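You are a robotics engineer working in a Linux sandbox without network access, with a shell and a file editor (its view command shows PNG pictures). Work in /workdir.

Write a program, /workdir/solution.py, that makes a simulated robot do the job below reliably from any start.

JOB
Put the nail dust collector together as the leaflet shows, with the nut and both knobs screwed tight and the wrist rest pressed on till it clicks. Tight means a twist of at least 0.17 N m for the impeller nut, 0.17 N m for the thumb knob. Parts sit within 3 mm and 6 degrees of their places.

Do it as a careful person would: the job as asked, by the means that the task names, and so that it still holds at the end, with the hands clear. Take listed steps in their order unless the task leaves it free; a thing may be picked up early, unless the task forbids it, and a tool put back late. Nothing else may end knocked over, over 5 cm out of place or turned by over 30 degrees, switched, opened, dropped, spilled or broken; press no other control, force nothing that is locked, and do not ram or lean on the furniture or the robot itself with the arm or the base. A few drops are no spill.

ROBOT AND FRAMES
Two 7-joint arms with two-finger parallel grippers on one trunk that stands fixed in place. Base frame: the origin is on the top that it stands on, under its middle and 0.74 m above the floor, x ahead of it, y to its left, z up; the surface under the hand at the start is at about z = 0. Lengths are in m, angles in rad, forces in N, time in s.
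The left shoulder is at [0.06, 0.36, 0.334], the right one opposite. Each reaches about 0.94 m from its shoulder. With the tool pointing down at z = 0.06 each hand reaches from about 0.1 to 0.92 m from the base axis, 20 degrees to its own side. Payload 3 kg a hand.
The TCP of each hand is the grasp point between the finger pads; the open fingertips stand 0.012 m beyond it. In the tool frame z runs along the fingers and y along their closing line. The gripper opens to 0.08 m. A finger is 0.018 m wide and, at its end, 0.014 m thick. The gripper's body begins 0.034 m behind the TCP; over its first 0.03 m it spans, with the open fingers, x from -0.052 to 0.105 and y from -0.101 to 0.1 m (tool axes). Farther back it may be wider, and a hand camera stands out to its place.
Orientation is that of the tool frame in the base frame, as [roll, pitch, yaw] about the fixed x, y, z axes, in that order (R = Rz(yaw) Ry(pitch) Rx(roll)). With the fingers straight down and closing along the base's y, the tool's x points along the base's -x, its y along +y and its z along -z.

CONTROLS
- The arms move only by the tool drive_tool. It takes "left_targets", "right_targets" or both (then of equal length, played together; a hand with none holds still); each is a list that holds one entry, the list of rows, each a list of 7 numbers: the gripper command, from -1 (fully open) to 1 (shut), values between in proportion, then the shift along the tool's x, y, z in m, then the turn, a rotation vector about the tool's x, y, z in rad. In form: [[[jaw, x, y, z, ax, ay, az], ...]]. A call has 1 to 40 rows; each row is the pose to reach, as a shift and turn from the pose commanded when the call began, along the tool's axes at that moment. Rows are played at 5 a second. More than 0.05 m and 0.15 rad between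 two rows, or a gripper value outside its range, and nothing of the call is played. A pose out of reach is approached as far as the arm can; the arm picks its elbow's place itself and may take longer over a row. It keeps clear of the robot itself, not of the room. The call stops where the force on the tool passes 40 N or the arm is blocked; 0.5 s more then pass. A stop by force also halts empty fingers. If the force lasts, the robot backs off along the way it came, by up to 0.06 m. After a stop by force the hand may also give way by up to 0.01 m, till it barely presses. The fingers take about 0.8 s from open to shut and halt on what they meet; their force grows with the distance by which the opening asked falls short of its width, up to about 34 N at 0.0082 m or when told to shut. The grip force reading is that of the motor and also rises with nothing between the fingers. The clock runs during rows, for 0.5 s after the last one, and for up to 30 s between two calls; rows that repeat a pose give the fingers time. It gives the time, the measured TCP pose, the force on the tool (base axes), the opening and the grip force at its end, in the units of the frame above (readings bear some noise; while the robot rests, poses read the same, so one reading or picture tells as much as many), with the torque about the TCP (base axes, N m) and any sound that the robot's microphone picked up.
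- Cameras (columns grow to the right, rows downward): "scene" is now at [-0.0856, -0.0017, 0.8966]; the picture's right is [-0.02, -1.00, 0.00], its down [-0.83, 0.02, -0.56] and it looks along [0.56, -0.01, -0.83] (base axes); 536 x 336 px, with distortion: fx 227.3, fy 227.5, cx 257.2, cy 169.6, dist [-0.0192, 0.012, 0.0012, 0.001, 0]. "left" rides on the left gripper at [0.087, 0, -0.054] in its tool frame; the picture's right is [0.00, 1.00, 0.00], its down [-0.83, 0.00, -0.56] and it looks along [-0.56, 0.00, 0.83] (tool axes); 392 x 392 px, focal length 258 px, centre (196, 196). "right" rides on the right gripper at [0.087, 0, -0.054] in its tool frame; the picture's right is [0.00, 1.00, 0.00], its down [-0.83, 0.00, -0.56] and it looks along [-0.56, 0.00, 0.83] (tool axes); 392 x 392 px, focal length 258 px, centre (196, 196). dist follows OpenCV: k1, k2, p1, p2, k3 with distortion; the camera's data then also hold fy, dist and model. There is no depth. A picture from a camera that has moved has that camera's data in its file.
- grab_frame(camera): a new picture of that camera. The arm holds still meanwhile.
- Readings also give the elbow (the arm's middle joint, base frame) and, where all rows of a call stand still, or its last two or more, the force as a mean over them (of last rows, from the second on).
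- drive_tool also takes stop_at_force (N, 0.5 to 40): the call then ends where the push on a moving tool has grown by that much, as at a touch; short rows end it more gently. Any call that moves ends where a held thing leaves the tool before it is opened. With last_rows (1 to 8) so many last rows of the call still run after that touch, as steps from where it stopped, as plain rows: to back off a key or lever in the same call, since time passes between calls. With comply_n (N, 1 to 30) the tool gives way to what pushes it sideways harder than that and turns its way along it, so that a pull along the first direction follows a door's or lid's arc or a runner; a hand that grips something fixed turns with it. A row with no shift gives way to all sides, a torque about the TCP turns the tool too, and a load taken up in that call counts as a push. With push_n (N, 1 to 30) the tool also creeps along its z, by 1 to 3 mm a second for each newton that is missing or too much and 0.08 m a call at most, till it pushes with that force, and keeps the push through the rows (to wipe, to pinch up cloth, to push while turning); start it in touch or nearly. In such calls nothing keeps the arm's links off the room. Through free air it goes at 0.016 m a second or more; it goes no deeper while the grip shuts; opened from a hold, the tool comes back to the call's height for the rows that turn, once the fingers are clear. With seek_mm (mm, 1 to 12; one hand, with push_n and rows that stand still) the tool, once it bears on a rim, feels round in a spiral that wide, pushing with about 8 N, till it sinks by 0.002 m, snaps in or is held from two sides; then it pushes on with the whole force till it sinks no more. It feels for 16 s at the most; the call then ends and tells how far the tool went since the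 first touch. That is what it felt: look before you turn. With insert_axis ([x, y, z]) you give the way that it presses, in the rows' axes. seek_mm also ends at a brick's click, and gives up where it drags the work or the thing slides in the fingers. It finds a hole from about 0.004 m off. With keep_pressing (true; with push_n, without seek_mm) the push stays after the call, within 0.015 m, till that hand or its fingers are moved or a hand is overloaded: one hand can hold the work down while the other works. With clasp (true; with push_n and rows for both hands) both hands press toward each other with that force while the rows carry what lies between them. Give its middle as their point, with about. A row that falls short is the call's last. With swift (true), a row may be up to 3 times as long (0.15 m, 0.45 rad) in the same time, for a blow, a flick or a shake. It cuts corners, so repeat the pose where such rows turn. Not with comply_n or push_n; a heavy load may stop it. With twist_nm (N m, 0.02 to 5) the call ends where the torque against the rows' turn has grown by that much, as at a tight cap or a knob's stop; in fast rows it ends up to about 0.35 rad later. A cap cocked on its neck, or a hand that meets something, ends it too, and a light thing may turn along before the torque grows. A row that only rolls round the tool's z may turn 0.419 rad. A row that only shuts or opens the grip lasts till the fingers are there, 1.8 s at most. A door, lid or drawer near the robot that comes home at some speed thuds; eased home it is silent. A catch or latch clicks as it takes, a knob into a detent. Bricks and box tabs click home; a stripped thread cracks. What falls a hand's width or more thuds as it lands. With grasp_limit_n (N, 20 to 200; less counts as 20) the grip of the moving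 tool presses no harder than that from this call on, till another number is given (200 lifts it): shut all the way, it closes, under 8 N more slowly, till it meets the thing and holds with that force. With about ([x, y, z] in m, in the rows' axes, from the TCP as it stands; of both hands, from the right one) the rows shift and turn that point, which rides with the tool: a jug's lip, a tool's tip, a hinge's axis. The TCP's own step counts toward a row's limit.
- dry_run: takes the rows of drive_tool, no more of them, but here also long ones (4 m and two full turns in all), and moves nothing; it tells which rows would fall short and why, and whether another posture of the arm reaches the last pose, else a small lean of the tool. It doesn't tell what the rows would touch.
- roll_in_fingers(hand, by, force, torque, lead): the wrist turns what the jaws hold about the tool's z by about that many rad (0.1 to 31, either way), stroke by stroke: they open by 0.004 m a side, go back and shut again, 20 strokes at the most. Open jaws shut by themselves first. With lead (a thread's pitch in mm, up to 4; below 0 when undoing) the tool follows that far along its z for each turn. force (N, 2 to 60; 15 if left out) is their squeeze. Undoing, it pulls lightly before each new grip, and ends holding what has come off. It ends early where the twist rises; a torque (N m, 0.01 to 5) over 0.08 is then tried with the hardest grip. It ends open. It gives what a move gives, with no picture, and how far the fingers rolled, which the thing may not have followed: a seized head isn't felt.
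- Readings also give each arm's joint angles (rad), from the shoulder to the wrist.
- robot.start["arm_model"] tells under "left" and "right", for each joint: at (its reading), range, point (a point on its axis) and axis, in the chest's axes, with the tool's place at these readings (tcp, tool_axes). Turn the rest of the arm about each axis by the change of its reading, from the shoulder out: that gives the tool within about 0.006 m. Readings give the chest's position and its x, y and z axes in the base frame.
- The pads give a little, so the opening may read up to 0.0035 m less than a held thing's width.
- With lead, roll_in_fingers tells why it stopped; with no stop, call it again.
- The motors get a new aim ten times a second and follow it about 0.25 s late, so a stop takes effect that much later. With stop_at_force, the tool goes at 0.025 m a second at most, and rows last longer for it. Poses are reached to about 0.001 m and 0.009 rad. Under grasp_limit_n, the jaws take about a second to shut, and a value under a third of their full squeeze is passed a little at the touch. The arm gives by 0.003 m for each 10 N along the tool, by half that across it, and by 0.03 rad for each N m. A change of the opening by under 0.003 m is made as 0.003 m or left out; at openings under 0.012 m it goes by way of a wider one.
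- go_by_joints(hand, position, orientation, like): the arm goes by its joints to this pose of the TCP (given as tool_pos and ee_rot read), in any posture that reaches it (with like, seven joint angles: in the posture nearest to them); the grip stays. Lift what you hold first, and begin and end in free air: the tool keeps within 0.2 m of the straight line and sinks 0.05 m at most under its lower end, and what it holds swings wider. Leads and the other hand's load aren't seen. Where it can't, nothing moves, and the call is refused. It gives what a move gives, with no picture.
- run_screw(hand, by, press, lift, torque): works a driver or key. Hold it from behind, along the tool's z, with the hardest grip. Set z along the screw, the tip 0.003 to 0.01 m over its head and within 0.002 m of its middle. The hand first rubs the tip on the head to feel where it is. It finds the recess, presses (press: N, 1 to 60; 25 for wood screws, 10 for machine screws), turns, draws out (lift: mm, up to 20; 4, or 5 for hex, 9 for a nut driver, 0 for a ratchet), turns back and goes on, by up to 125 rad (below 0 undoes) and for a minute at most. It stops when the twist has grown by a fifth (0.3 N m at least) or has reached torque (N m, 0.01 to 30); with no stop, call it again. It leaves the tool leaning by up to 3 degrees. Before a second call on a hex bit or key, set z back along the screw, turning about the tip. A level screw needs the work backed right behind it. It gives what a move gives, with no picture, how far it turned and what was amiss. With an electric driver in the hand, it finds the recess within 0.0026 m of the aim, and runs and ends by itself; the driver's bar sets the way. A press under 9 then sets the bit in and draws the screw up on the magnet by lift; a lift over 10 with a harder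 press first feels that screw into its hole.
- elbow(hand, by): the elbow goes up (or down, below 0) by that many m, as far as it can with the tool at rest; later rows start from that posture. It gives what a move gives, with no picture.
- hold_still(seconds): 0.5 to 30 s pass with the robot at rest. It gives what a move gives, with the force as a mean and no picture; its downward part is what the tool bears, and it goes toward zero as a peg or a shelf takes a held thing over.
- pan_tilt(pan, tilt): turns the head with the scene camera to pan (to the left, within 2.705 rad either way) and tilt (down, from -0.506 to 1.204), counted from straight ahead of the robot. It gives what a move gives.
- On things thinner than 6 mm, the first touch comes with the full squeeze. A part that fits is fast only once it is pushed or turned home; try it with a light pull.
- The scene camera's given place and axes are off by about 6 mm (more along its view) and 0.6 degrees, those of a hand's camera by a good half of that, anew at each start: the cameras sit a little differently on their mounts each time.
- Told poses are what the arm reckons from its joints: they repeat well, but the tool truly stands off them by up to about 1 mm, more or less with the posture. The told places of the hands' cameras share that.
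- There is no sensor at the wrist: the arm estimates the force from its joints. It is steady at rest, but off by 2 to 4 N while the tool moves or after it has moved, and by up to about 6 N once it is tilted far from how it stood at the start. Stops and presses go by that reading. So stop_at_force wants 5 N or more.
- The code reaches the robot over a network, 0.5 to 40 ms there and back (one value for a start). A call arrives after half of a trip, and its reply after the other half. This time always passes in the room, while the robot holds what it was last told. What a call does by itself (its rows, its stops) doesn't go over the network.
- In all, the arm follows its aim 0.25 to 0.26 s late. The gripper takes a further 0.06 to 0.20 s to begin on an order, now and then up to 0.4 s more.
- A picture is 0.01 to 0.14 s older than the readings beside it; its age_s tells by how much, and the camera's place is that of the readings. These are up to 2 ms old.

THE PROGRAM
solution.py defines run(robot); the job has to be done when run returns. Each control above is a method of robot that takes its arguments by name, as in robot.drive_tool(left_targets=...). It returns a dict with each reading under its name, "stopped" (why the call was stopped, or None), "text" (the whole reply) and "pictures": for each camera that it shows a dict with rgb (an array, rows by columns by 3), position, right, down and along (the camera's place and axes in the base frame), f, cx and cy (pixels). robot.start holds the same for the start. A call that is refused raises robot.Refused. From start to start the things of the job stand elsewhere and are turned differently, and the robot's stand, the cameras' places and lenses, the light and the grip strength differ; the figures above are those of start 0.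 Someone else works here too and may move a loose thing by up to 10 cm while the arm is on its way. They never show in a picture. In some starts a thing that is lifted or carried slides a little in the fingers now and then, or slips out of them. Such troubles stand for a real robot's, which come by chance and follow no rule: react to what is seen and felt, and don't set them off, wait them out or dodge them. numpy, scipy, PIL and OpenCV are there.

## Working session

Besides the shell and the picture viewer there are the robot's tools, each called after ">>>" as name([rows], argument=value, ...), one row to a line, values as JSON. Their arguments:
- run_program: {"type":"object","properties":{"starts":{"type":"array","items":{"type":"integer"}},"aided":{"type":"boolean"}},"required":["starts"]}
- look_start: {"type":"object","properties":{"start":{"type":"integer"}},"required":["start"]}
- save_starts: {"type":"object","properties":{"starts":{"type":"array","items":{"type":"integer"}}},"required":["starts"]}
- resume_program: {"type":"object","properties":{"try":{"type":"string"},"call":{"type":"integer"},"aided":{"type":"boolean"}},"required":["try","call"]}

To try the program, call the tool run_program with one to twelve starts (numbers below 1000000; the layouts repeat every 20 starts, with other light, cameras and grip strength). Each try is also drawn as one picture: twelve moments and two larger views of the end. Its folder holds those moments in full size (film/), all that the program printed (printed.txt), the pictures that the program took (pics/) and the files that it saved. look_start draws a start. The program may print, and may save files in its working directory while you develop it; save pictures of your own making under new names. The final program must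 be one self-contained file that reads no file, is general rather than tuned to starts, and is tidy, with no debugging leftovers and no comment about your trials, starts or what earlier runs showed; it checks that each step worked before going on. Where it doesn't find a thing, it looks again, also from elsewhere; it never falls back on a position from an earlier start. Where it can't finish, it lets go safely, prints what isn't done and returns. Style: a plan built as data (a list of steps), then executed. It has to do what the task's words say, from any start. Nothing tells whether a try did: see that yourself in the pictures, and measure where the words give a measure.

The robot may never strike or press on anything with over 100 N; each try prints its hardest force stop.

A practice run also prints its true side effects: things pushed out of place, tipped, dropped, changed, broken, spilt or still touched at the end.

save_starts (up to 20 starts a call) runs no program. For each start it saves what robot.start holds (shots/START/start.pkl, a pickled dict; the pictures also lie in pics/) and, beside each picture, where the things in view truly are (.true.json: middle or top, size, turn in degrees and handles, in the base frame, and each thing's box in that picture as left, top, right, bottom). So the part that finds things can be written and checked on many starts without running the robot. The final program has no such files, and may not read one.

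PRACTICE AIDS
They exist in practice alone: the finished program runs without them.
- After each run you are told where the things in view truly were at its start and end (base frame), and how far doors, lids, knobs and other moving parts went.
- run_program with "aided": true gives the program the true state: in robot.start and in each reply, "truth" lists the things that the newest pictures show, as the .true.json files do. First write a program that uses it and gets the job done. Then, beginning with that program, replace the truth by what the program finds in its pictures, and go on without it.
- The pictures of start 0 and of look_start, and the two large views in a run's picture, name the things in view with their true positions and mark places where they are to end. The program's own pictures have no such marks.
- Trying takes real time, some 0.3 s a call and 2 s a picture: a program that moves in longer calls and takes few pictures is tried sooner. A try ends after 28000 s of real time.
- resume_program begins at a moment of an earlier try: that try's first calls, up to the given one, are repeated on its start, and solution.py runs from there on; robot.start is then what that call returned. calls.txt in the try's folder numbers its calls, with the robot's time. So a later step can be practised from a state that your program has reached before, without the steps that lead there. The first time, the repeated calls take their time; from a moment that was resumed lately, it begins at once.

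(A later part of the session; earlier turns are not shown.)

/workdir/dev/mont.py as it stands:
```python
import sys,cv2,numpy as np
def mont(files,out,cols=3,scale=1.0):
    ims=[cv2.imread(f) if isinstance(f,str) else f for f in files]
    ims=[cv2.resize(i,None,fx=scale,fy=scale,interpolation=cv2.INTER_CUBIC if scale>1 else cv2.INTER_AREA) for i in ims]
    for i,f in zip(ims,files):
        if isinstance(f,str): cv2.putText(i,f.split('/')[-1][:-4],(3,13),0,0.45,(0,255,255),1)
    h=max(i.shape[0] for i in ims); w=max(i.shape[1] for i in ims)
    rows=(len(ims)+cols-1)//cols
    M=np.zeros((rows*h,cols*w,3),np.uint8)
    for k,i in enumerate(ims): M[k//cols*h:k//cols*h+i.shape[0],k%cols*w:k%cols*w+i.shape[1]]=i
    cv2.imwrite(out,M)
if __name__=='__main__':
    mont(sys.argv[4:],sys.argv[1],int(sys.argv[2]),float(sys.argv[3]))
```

View /workdir/pics/a.png

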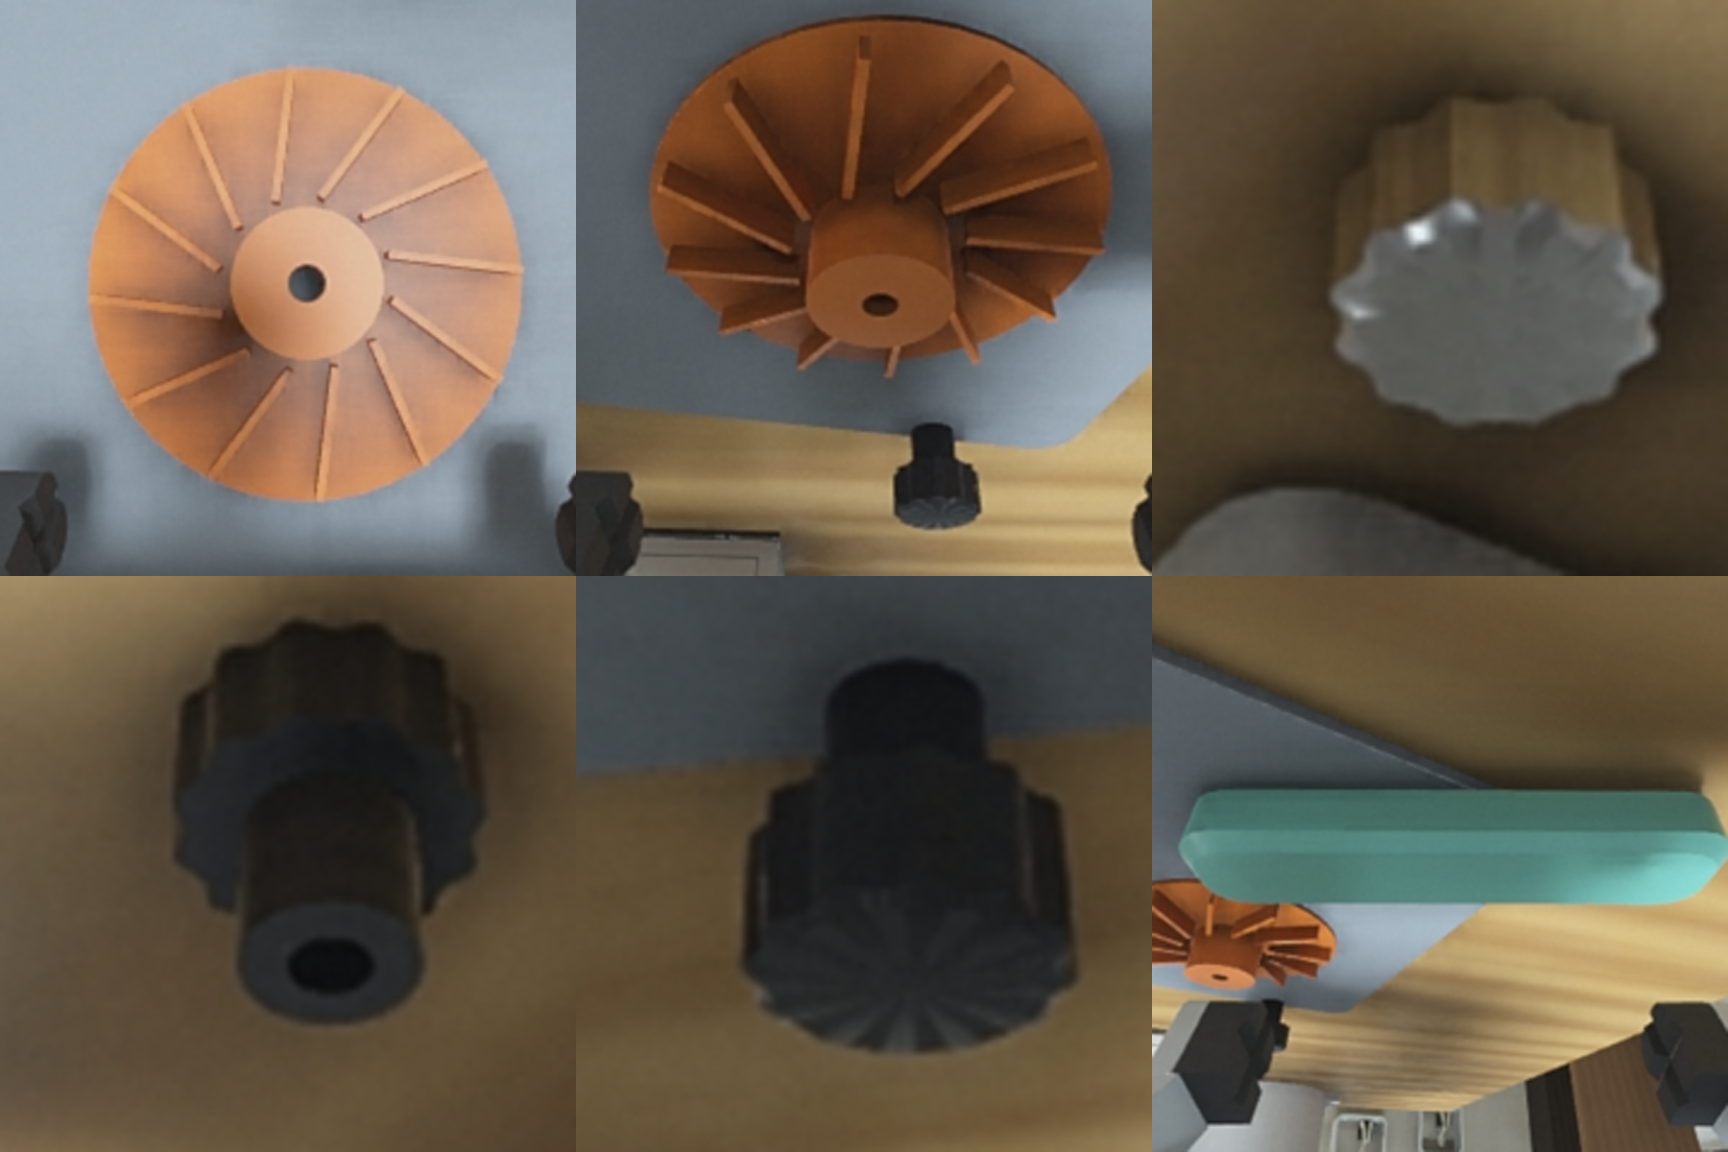

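View /workdir/pics/b.png

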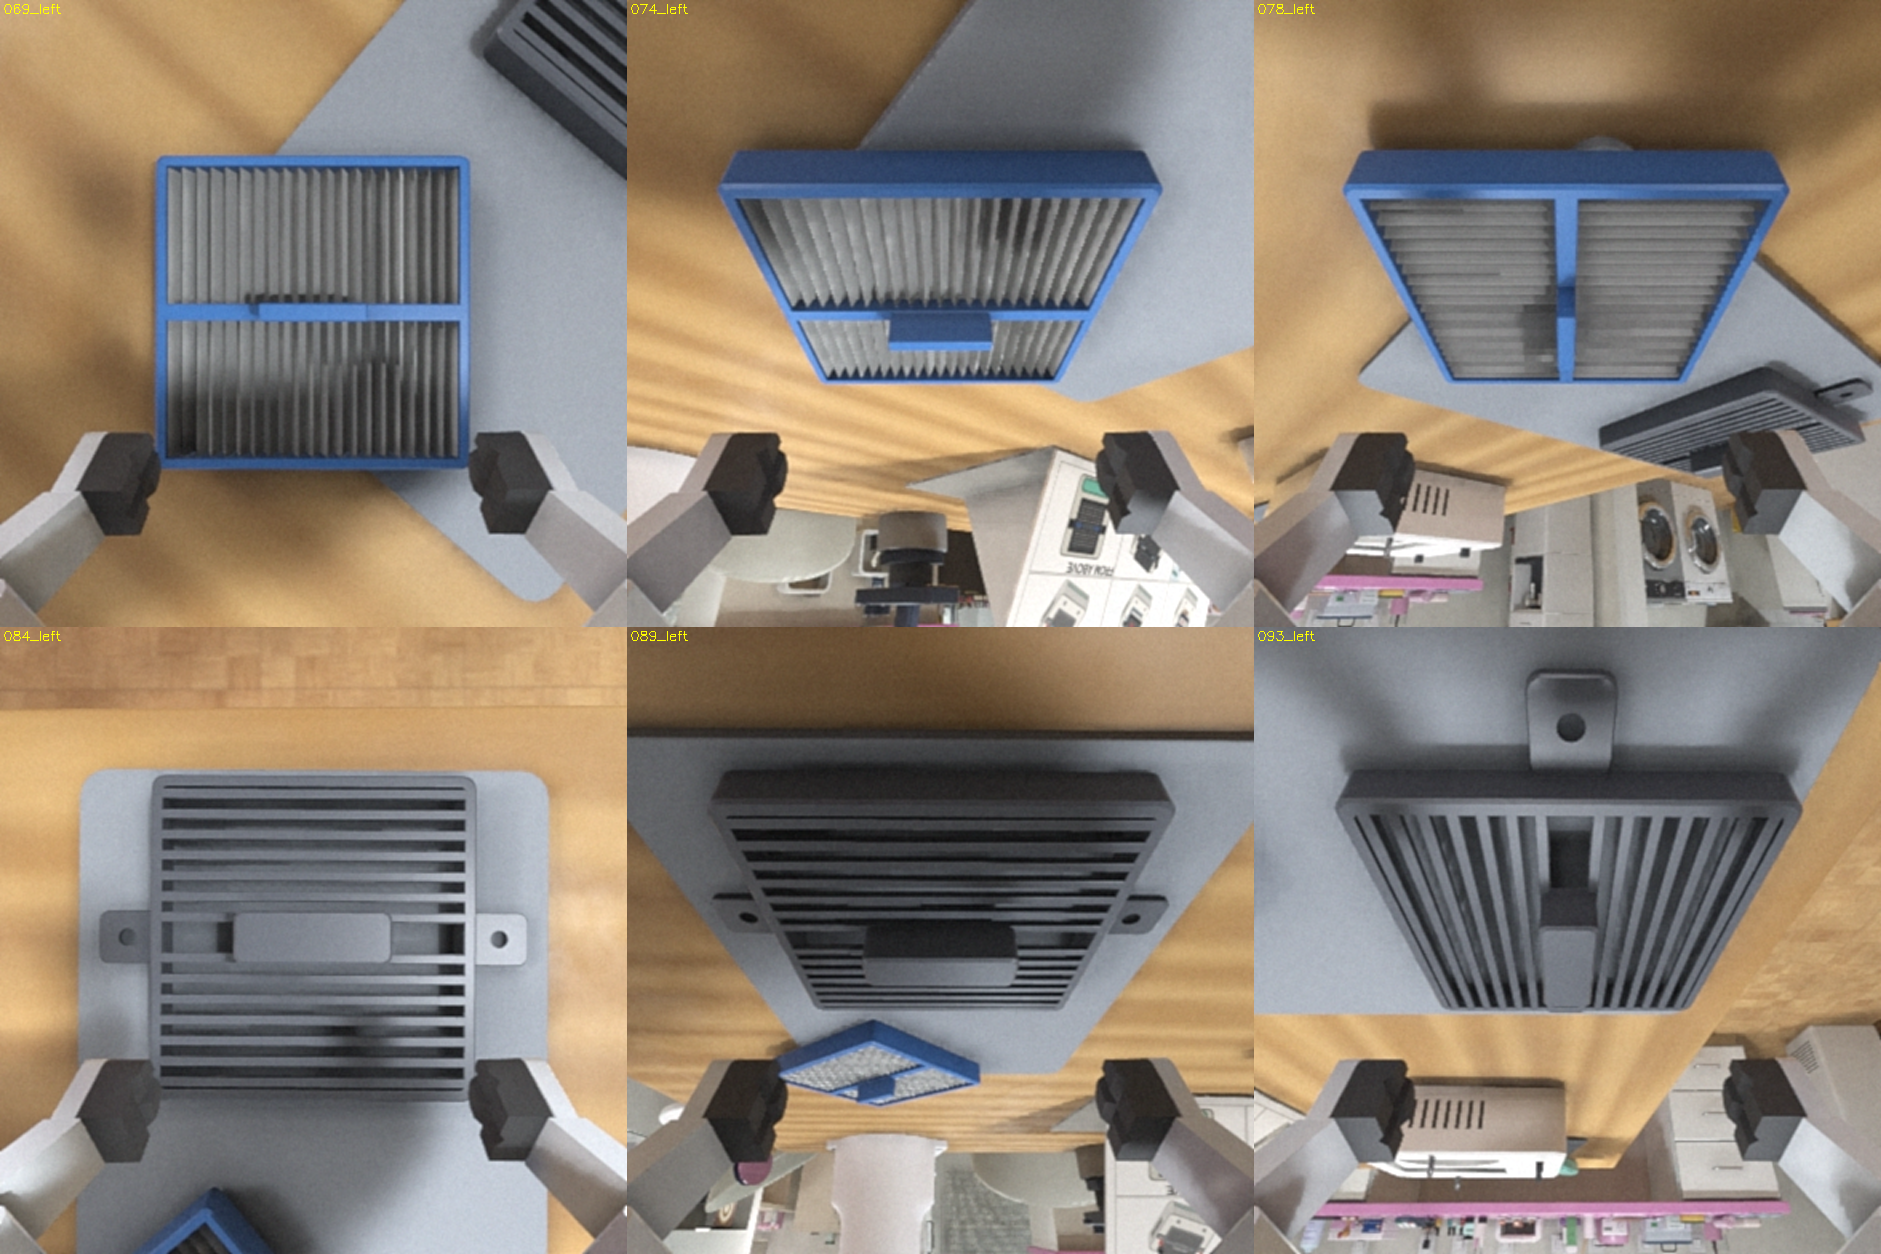

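```bash
cd /workdir && cat > solution.py <<'EOF'
import numpy as np
from scipy.spatial.transform import Rotation as Rot
CAM_P=np.array([0.087,0,-0.054])
CAM_R=np.array([[0,1,0],[-0.8268,0,-0.5625],[-0.5625,0,0.8268]]).T
def cam_pose(eye,at,down):
    eye=np.array(eye,float); a=np.array(at)-eye; a/=np.linalg.norm(a)
    d=np.array(down,float); d-=a*(d@a); d/=np.linalg.norm(d)
    Rc=np.column_stack([np.cross(d,a),d,a])
    R=Rot.from_matrix(Rc@CAM_R.T).as_matrix()
    return eye-R@CAM_P,R
def eul(R): return list(Rot.from_matrix(R).as_euler('xyz'))
def run(robot):
    np.set_printoptions(precision=4,suppress=True)
    D=np.diag([-1.,1,-1])
    robot.go_by_joints(hand='left',position=[0.55,0.12,0.33],orientation=eul(D))
    p,R=cam_pose((0.55,-0.16,0.38),(0.55,0.12,0.38),(0,0,1))
    r=robot.go_by_joints(hand='right',position=list(p),orientation=eul(R)); print(r['text'])
    robot.grab_frame(camera='right')
    r=robot.go_by_joints(hand='left',position=[0.55,0.12,0.33],orientation=eul(Rot.from_euler('z',np.pi/2).as_matrix()@D)); print(r['text'])
    robot.grab_frame(camera='right')
    r=robot.go_by_joints(hand='left',position=[0.55,0.0,0.33],orientation=eul(Rot.from_euler('z',-np.pi/2).as_matrix()@D)); print(r['text'])
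    robot.grab_frame(camera='right')
    r=robot.drive_tool(left_targets=[[[0.3,0,0,0,0,0,0]]]); print(r['text'])
    robot.grab_frame(camera='right')
    robot.grab_frame(camera='left')
    r=robot.drive_tool(left_targets=[[[1,0,0,0,0,0,0]]]); print(r['text'])
    robot.grab_frame(camera='right')
    robot.grab_frame(camera='left')
    r=robot.drive_tool(left_targets=[[[-1,0,0,0,0,0,0]]]); print(r['text'])
    r=robot.go_by_joints(hand='left',position=[0.55,0.0,0.36],orientation=eul(Rot.from_euler('z',-np.pi/4).as_matrix()@D)); print(r['text'])
    robot.grab_frame(camera='right')
    r=robot.go_by_joints(hand='left',position=[0.5,0.3,0.33],orientation=eul(D))
    r=robot.go_by_joints(hand='right',position=[0.5,-0.1,0.2],orientation=eul(D))
    def pose(r): return np.array(r['right_tool_pos']),Rot.from_euler('xyz',r['right_ee_rot']).as_matrix()
    for tp,yaw in (((0.52,-0.07,0.15),0.3),((0.55,-0.2,0.15),-0.6),((0.55,-0.2,0.13),-0.6)):
        tp=np.array(tp); tR=Rot.from_euler('z',yaw).as_matrix()@D
        for k in range(5):
            p,R=pose(r)
            d=R.T@(tp-p); w=Rot.from_matrix(R.T@tR).as_rotvec()
            n=int(max(np.linalg.norm(d)/0.04,np.linalg.norm(w)/0.13))+1
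            r=robot.drive_tool(right_targets=[[[-1,*(d*i/n),*(w*i/n)] for i in range(1,n+1)]])
            p,R=pose(r); print('ERR',k,r['t'],(p-tp)*1000,Rot.from_matrix(R@tR.T).as_rotvec()*1000,r['right_ft_force'],r['right_moment'])
            if k in (0,4):
              for j in range(2):
                r=robot.hold_still(seconds=0.5)
                p,R=pose(r); print('ERR hold',r['t'],(p-tp)*1000,Rot.from_matrix(R@tR.T).as_rotvec()*1000,r['right_ft_force'],r['right_moment'])
    r=robot.dry_run(right_targets=[[[-1,0,0,0,0,0,3.0],[-1,0,0,0,0,0,6.0]]]); print('DRY',r)
    r=robot.dry_run(right_targets=[[[-1,0,0,0.02,0,0,0]]]); print('DRY',r)
EOF
```

```text
(no output)
```

>>> run_program(starts=[0], aided=true)

```text
start 0: the program crashed; ended at 16 s after 15 calls; force stops 0; side effects: none; picture: runs/006_start0/film.png
truly, at the start (base frame, m): collector housing middle [0.535, -0.077, 0.038], turned 86.0 degrees; fan impeller middle [0.518, -0.349, 0.016], turned -97.0 degrees; pleated filter middle [0.454, 0.323, 0.021], turned -50.0 degrees; top grille middle [0.637, 0.274, 0.021], turned 89.0 degrees; impeller nut middle [0.62, -0.211, 0.008], turned -149.0 degrees; thumb knob middle [0.401, -0.216, 0.014], turned -3.0 degrees; thumb knob middle [0.427, -0.367, 0.02], turned -9.0 degrees; wrist rest middle [0.621, -0.418, 0.017], turned -73.0 degrees; impeller board middle [0.541, -0.337, 0.003], turned 78.0 degrees; dust collector leaflet middle [0.238, -0.096, 0.133], turned 86.0 degrees; filter board middle [0.564, 0.275, 0.003], turned 89.0 degrees
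truly, at the end (base frame, m): collector housing middle [0.535, -0.077, 0.038], turned 86.0 degrees; fan impeller middle [0.518, -0.349, 0.016], turned -97.0 degrees; pleated filter middle [0.454, 0.323, 0.021], turned -50.0 degrees; top grille middle [0.637, 0.274, 0.021], turned 89.0 degrees; impeller nut middle [0.62, -0.211, 0.008], turned -149.0 degrees; thumb knob middle [0.401, -0.216, 0.014], turned -3.0 degrees; thumb knob middle [0.427, -0.367, 0.02], turned -9.0 degrees; wrist rest middle [0.621, -0.418, 0.017], turned -73.0 degrees; dust collector leaflet middle [0.238, -0.096, 0.133], turned 86.0 degrees; filter board middle [0.564, 0.275, 0.003], turned 89.0 degrees
 0.0], [0.0, 0.0, 1.0]]
head pan, tilt: [-0.023, 0.976]
t: 14.0
left_tool_pos: [0.5502, 0.0002, 0.3296]
left_ee_rot: [-3.141, -0.002, 1.572]
left_ft_force: [0.8, 0.8, -0.2]
left_mean force: [0.82, 0.78, -0.24]
left_moment: [-0.09, 0.05, 0.04]
left_gripper_width: 0.0
left_grip_force: 26.8
left_joint angles: [0.339, 0.192, 0.316, 1.838, -0.068, 1.124, -0.89]
left_elbow: [0.181, 0.2899, 0.6292]
right_tool_pos: [0.5498, -0.0662, 0.4212]
right_ee_rot: [3.14, 0.974, -1.573]
right_ft_force: [0.0, 0.8, 0.4]
right_mean force: [0.09, 0.66, 0.33]
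right_moment: [-0.12, -0.19, -0.09]
right_gripper_width: 0.0799
right_grip_force: 0.0
right_joint angles: [0.457, -0.112, -0.129, 2.154, 1.105, 1.049, -1.817]
right_elbow: [0.106, -0.3491, 0.6569]
left joints allow a turn about the tool's z of: [2.793, -2.967]
chest position: [-0.0001, -0.0002, 0.3341]
chest axes: [[1.0, 0.0, 0.0], [0.0, 1.0, 0.0], [0.0, 0.0, 1.0]]
head pan, tilt: [-0.023, 0.976]
t: 15.5
left_tool_pos: [0.5502, 0.0002, 0.3295]
left_ee_rot: [-3.141, -0.002, 1.572]
left_ft_force: [0.8, 0.7, -0.3]
left_mean force: [0.82, 0.76, -0.28]
left_moment: [-0.09, 0.05, 0.06]
left_gripper_width: 0.0799
left_grip_force: 0.0
left_joint angles: [0.339, 0.192, 0.316, 1.838, -0.068, 1.122, -0.89]
left_elbow: [0.181, 0.2899, 0.6292]
right_tool_pos: [0.5498, -0.0662, 0.4212]
right_ee_rot: [3.14, 0.974, -1.573]
right_ft_force: [0.1, 0.6, 0.5]
right_mean force: [0.08, 0.65, 0.34]
right_moment: [-0.12, -0.19, -0.07]
right_gripper_width: 0.0799
right_grip_force: 0.1
right_joint angles: [0.457, -0.112, -0.129, 2.154, 1.105, 1.049, -1.817]
right_elbow: [0.106, -0.3491, 0.6569]
left joints allow a turn about the tool's z of: [2.793, -2.967]
chest position: [-0.0001, -0.0002, 0.3341]
chest axes: [[1.0, 0.0, 0.0], [0.0, 1.0, 0.0], [0.0, 0.0, 1.0]]
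head pan, tilt: [-0.023, 0.976]
Traceback (most recent call last):
  File "solution.py", line 30, in run
    r=robot.go_by_joints(hand='left',position=[0.55,0.0,0.36],orientation=eul(Rot.from_euler('z',-np.pi/4).as_matrix()@D)); print(r['text'])
Refused: it found no way there; nothing moved
```

```bash
cd /workdir && R=$(ls -d runs/* | tail -1); grep -E "ERR|^t:|left_gripper_w|left_grip_f|allow" $R/printed.txt; python3 dev/mont.py pics/a.png 4 1.2 $(ls $R/pics/*.png | grep -v 000_ | head -8)
```

```text
t: 4.4
left_gripper_width: 0.0799
left_grip_force: 0.1
t: 7.9
left_gripper_width: 0.0799
left_grip_force: 0.1
t: 11.7
left_gripper_width: 0.0799
left_grip_force: 0.0
t: 12.9
left_gripper_width: 0.0277
left_grip_force: 0.0
left joints allow a turn about the tool's z of: [2.793, -2.967]
t: 14.0
left_gripper_width: 0.0
left_grip_force: 26.8
left joints allow a turn about the tool's z of: [2.793, -2.967]
t: 15.5
left_gripper_width: 0.0799
left_grip_force: 0.0
left joints allow a turn about the tool's z of: [2.793, -2.967]
```

View /workdir/pics/a.png

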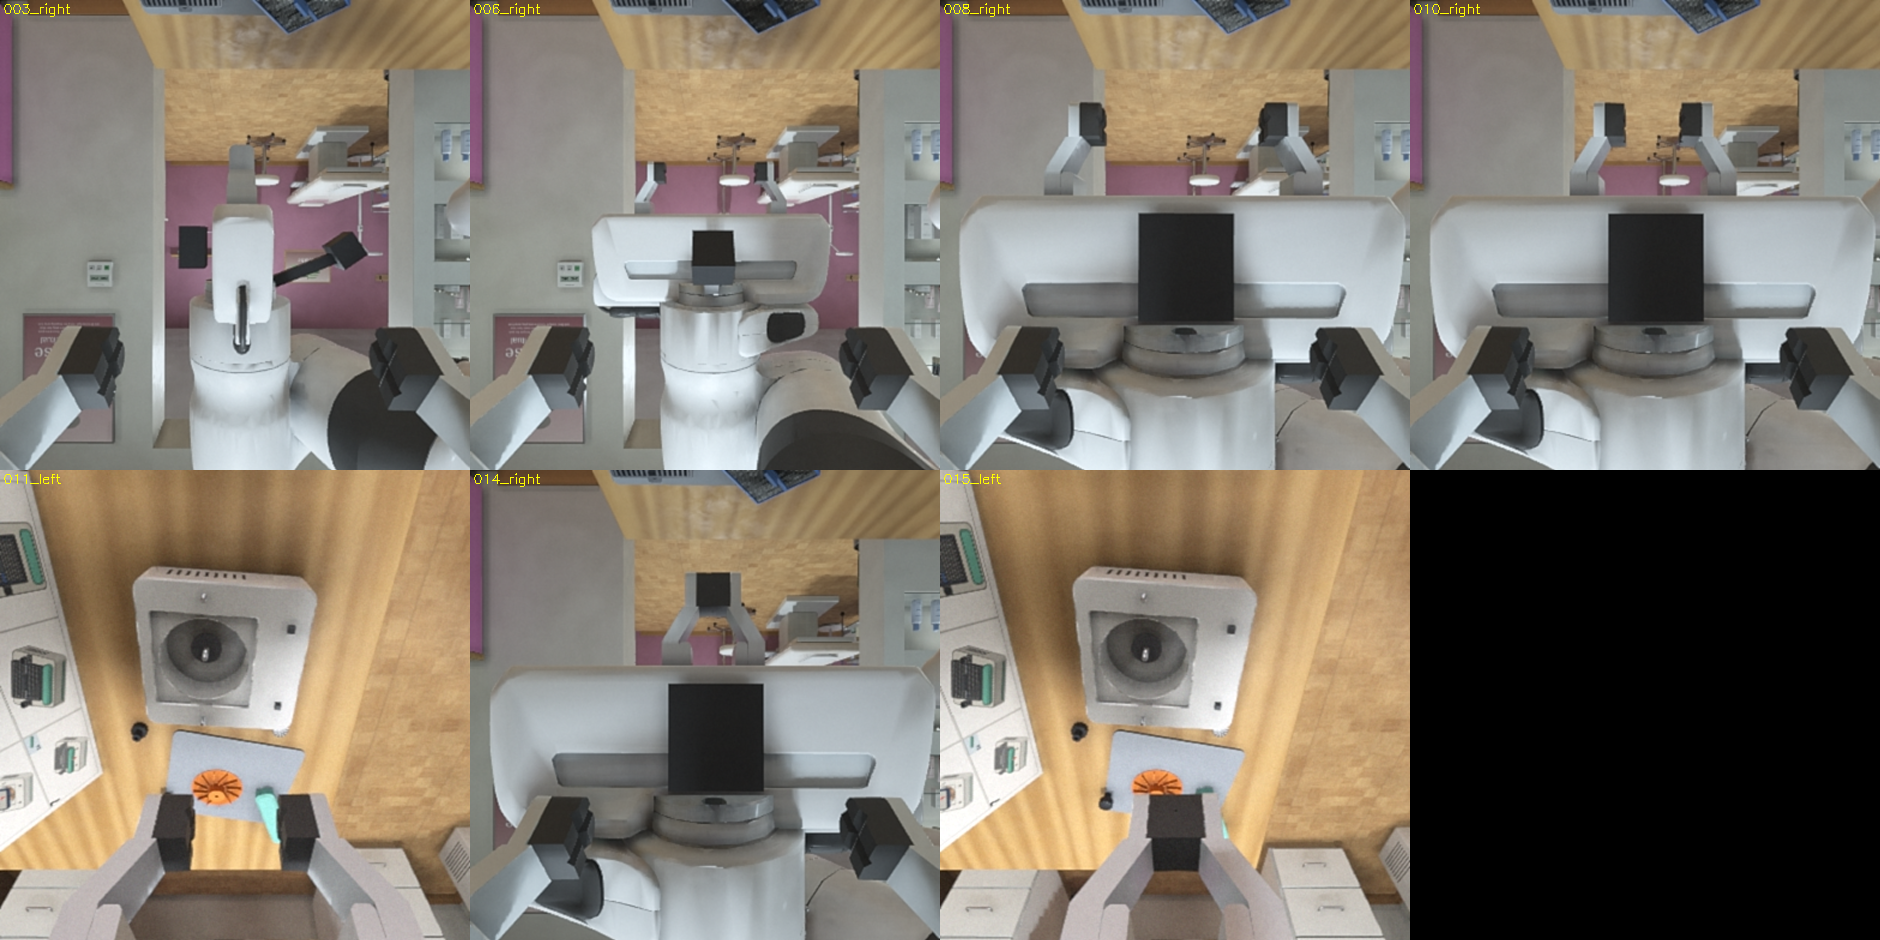

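```bash
cd /workdir && python3 - <<'EOF'
s=open('solution.py').read()
a=s.index("    robot.go_by_joints(hand='left',position=[0.55,0.12,0.33]"); b=s.index("    r=robot.go_by_joints(hand='left',position=[0.5,0.3,0.33]")
open('solution.py','w').write(s[:a]+s[b:])
import cv2
R='runs/006_start0/pics/'
import sys; sys.path.insert(0,'dev')
from mont import mont
g=lambda im:(255*(im/255.)**0.5).astype('uint8')
mont([g(cv2.imread(R+'010_right.png')[70:180,130:280]),g(cv2.imread(R+'010_right.png')[250:360,0:150]),g(cv2.imread(R+'011_left.png')[250:360,120:270])],'pics/a.png',3,4)
EOF
```

```text
(no output)
```

>>> run_program(starts=[0], aided=true)

```text
start 0: the program ran to its end; ended at 27 s after 31 calls; force stops 0; side effects: none; picture: runs/007_start0/film.png
truly, at the start (base frame, m): collector housing middle [0.535, -0.077, 0.038], turned 86.0 degrees; fan impeller middle [0.518, -0.349, 0.016], turned -97.0 degrees; pleated filter middle [0.454, 0.323, 0.021], turned -50.0 degrees; top grille middle [0.637, 0.274, 0.021], turned 89.0 degrees; impeller nut middle [0.62, -0.211, 0.008], turned -149.0 degrees; thumb knob middle [0.401, -0.216, 0.014], turned -3.0 degrees; thumb knob middle [0.427, -0.367, 0.02], turned -9.0 degrees; wrist rest middle [0.621, -0.418, 0.017], turned -73.0 degrees; impeller board middle [0.541, -0.337, 0.003], turned 78.0 degrees; dust collector leaflet middle [0.238, -0.096, 0.133], turned 86.0 degrees; filter board middle [0.564, 0.275, 0.003], turned 89.0 degrees
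truly, at the end (base frame, m): collector housing middle [0.535, -0.077, 0.038], turned 86.0 degrees; fan impeller middle [0.518, -0.349, 0.016], turned -97.0 degrees; pleated filter middle [0.454, 0.323, 0.021], turned -50.0 degrees; top grille middle [0.637, 0.274, 0.021], turned 89.0 degrees; impeller nut middle [0.62, -0.211, 0.008], turned -149.0 degrees; thumb knob middle [0.401, -0.216, 0.014], turned -3.0 degrees; thumb knob middle [0.427, -0.367, 0.02], turned -9.0 degrees; wrist rest middle [0.621, -0.418, 0.017], turned -73.0 degrees; impeller board middle [0.541, -0.337, 0.003], turned 78.0 degrees; dust collector leaflet middle [0.238, -0.096, 0.133], turned 86.0 degrees; filter board middle [0.564, 0.275, 0.003], turned 89.0 degrees
.025, 0.027], 'yaw': -3.0, 'tilt': 180, 'foot_top_z': [0.0, 0.027]}, {'name': 'thumb knob', 'centre': [0.427, -0.367, 0.02], 'size': [0.025, 0.025, 0.027], 'yaw': -9.0, 'tilt': 0, 'foot_top_z': [0.006, 0.033]}, {'name': 'wrist rest', 'centre': [0.621, -0.418, 0.017], 'size': [0.15, 0.034, 0.022], 'yaw': -73.0, 'tilt': 0, 'foot_top_z': [0.006, 0.028]}, {'name': 'impeller board', 'centre': [0.541, -0.337, 0.003], 'size': [0.2, 0.22, 0.006], 'yaw': 78.0, 'tilt': 0, 'foot_top_z': [0.0, 0.006]}, {'name': 'dust collector leaflet', 'centre': [0.238, -0.096, 0.133], 'size': [0.42, 0.193, 0.265], 'yaw': 86.0, 'tilt': 0, 'foot_top_z': [0.0, 0.265]}, {'name': 'filter board', 'centre': [0.564, 0.275, 0.003], 'size': [0.2, 0.29, 0.006], 'yaw': 89.0, 'tilt': 0, 'foot_top_z': [0.0, 0.006]}], 'pictures': {}}
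DRY {'stopped': None, 'text': 'every row is in reach', 'every row is in reach': '', 'truth': [{'name': 'collector housing', 'centre': [0.535, -0.077, 0.038], 'size': [0.184, 0.19, 0.075], 'yaw': 86.0, 'tilt': 0, 'foot_top_z': [0.0, 0.075]}, {'name': 'fan impeller', 'centre': [0.518, -0.349, 0.016], 'size': [0.092, 0.092, 0.02], 'yaw': -97.0, 'tilt': 0, 'foot_top_z': [0.006, 0.026]}, {'name': 'pleated filter', 'centre': [0.454, 0.323, 0.021], 'size': [0.114, 0.114, 0.029], 'yaw': -50.0, 'tilt': 0, 'foot_top_z': [0.006, 0.035]}, {'name': 'top grille', 'centre': [0.637, 0.274, 0.021], 'size': [0.178, 0.127, 0.03], 'yaw': 89.0, 'tilt': 0, 'foot_top_z': [0.006, 0.036]}, {'name': 'impeller nut', 'centre': [0.62, -0.211, 0.008], 'size': [0.025, 0.025, 0.015], 'yaw': -149.0, 'tilt': 0, 'foot_top_z': [0.0, 0.015]}, {'name': 'thumb knob', 'centre': [0.401, -0.216, 0.014], 'size': [0.025, 0.025, 0.027], 'yaw': -3.0, 'tilt': 180, 'foot_top_z': [0.0, 0.027]}, {'name': 'thumb knob', 'centre': [0.427, -0.367, 0.02], 'size': [0.025, 0.025, 0.027], 'yaw': -9.0, 'tilt': 0, 'foot_top_z': [0.006, 0.033]}, {'name': 'wrist rest', 'centre': [0.621, -0.418, 0.017], 'size': [0.15, 0.034, 0.022], 'yaw': -73.0, 'tilt': 0, 'foot_top_z': [0.006, 0.028]}, {'name': 'impeller board', 'centre': [0.541, -0.337, 0.003], 'size': [0.2, 0.22, 0.006], 'yaw': 78.0, 'tilt': 0, 'foot_top_z': [0.0, 0.006]}, {'name': 'dust collector leaflet', 'centre': [0.238, -0.096, 0.133], 'size': [0.42, 0.193, 0.265], 'yaw': 86.0, 'tilt': 0, 'foot_top_z': [0.0, 0.265]}, {'name': 'filter board', 'centre': [0.564, 0.275, 0.003], 'size': [0.2, 0.29, 0.006], 'yaw': 89.0, 'tilt': 0, 'foot_top_z': [0.0, 0.006]}], 'pictures': {}}
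```

```bash
cd /workdir && R=$(ls -d runs/* | tail -1); grep -E "ERR" $R/printed.txt | head -14
```

```text
ERR 0 4.2 [ 0.3 -0.3 -0.1] [-4.0248  0.8417  3.5962] [-0.3, 0.2, 1.1] [-0.05, -0.09, 0.02]
ERR hold 5.2 [ 0.1 -0.4 -0.2] [-2.8403 -2.9732  0.5891] [-0.6, 0.3, 1.5] [-0.06, -0.08, 0.04]
ERR hold 6.2 [ 0.1 -0.4 -0.2] [-2.8403 -2.9732  0.5891] [-0.6, 0.3, 1.5] [-0.07, -0.11, 0.06]
ERR 1 6.9 [ 0.  -0.3  0.6] [-2.8403 -2.9732  0.5891] [-0.5, 0.2, 0.8] [-0.06, -0.03, -0.05]
ERR 2 7.6 [ 0.3  0.7 -0.5] [6.0697 6.0669 0.5775] [0.1, 0.5, 0.3] [-0.02, -0.01, -0.05]
ERR 3 8.3 [ 0.3 -0.3 -0.3] [-2.8403 -2.9732  0.5891] [0.7, 0.2, 0.8] [0.05, 0.16, 0.03]
ERR 4 9.1 [ 0.1 -0.5  0.7] [-2.8403 -2.9732  0.5891] [0.0, 0.5, -0.4] [0.04, 0.09, -0.04]
ERR hold 10.1 [ 0.1 -0.5  0.6] [-2.8403 -2.9732  0.5891] [0.0, 0.5, -0.3] [0.02, 0.08, -0.05]
ERR hold 11.1 [ 0.1 -0.5  0.7] [-2.8403 -2.9732  0.5891] [0.0, 0.5, -0.4] [0.03, 0.09, -0.05]
ERR 0 13.0 [-1.1  0.5 -0.6] [7.4369 0.9852 4.3933] [0.1, 1.5, -0.1] [0.01, 0.03, 0.02]
ERR hold 14.0 [-1.1  0.7 -0.6] [ 5.79    2.0935 -1.6016] [-0.1, 1.4, -0.2] [-0.01, 0.02, 0.02]
ERR hold 15.0 [-1.   0.7 -0.6] [ 5.79    2.0935 -1.6016] [0.0, 1.4, -0.2] [-0.05, 0.02, 0.02]
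ERR 1 15.7 [ 0.6 -0.6 -0.7] [-2.9716  2.0191  6.4073] [-0.2, 1.0, 0.0] [-0.12, -0.05, -0.02]
ERR 2 16.4 [0.5 0.4 0.4] [-2.9615  2.0339 -3.5926] [0.2, 0.7, -0.8] [-0.05, -0.06, -0.01]
```

View /workdir/pics/a.png

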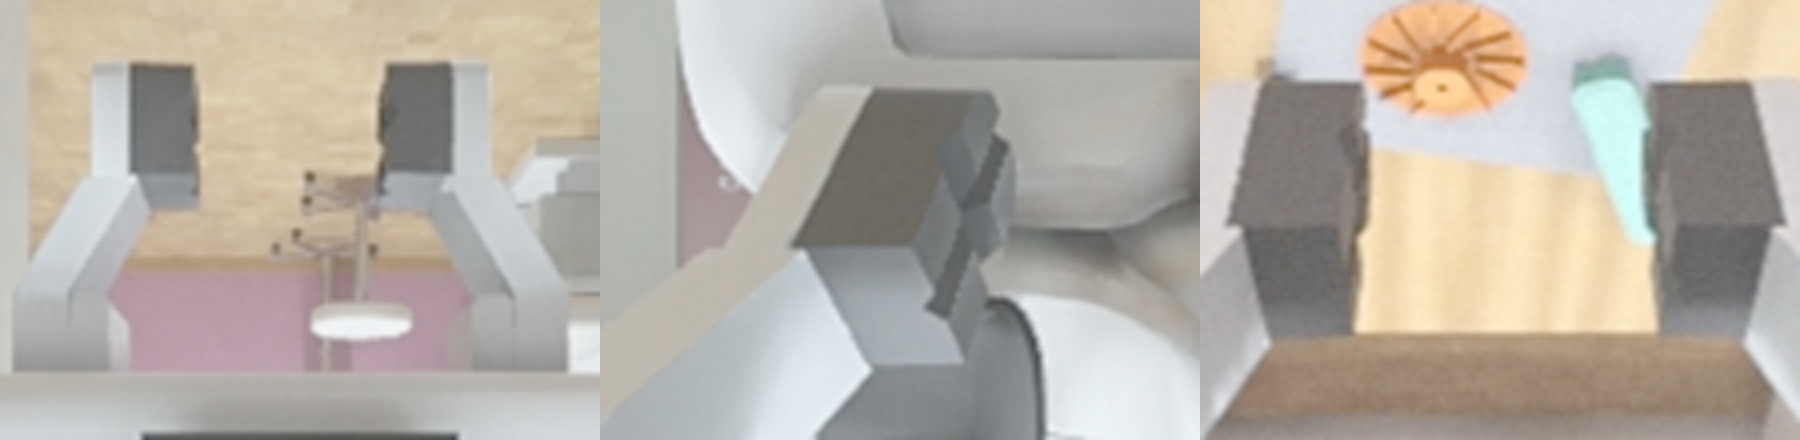

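```bash
cd /workdir && python3 - <<'EOF'
import sys; sys.path.insert(0,'dev')
from mont import mont
import cv2
mont([cv2.imread(f'shots/{s}/pics/000_{h}.png')[:250] for h in ('right','left') for s in range(20 if h=='right' else 10)],'pics/a.png',5,0.9)
EOF
grep DRY runs/007_start0/printed.txt | cut -c1-700
```

```text
DRY {'stopped': None, 'text': 'right hand would fall short: row 1, 2 (row 1: joint 7 at its end (1 is at the shoulder); short by 0.002 m and 1.012 rad; another posture of the arm reaches the last pose)', 'right hand would fall short': 'row 1, 2 (row 1: joint 7 at its end (1 is at the shoulder); short by 0.002 m and 1.012 rad; another posture of the arm reaches the last pose)', 'truth': [{'name': 'collector housing', 'centre': [0.535, -0.077, 0.038], 'size': [0.184, 0.19, 0.075], 'yaw': 86.0, 'tilt': 0, 'foot_top_z': [0.0, 0.075]}, {'name': 'fan impeller', 'centre': [0.518, -0.349, 0.016], 'size': [0.092, 0.092, 0.02], 'yaw': -97.0, 'tilt': 0, 'foot_top_z': [0.006, 0.026]}, {'name': 'pleated 
DRY {'stopped': None, 'text': 'every row is in reach', 'every row is in reach': '', 'truth': [{'name': 'collector housing', 'centre': [0.535, -0.077, 0.038], 'size': [0.184, 0.19, 0.075], 'yaw': 86.0, 'tilt': 0, 'foot_top_z': [0.0, 0.075]}, {'name': 'fan impeller', 'centre': [0.518, -0.349, 0.016], 'size': [0.092, 0.092, 0.02], 'yaw': -97.0, 'tilt': 0, 'foot_top_z': [0.006, 0.026]}, {'name': 'pleated filter', 'centre': [0.454, 0.323, 0.021], 'size': [0.114, 0.114, 0.029], 'yaw': -50.0, 'tilt': 0, 'foot_top_z': [0.006, 0.035]}, {'name': 'top grille', 'centre': [0.637, 0.274, 0.021], 'size': [0.178, 0.127, 0.03], 'yaw': 89.0, 'tilt': 0, 'foot_top_z': [0.006, 0.036]}, {'name': 'impeller nut', '
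```

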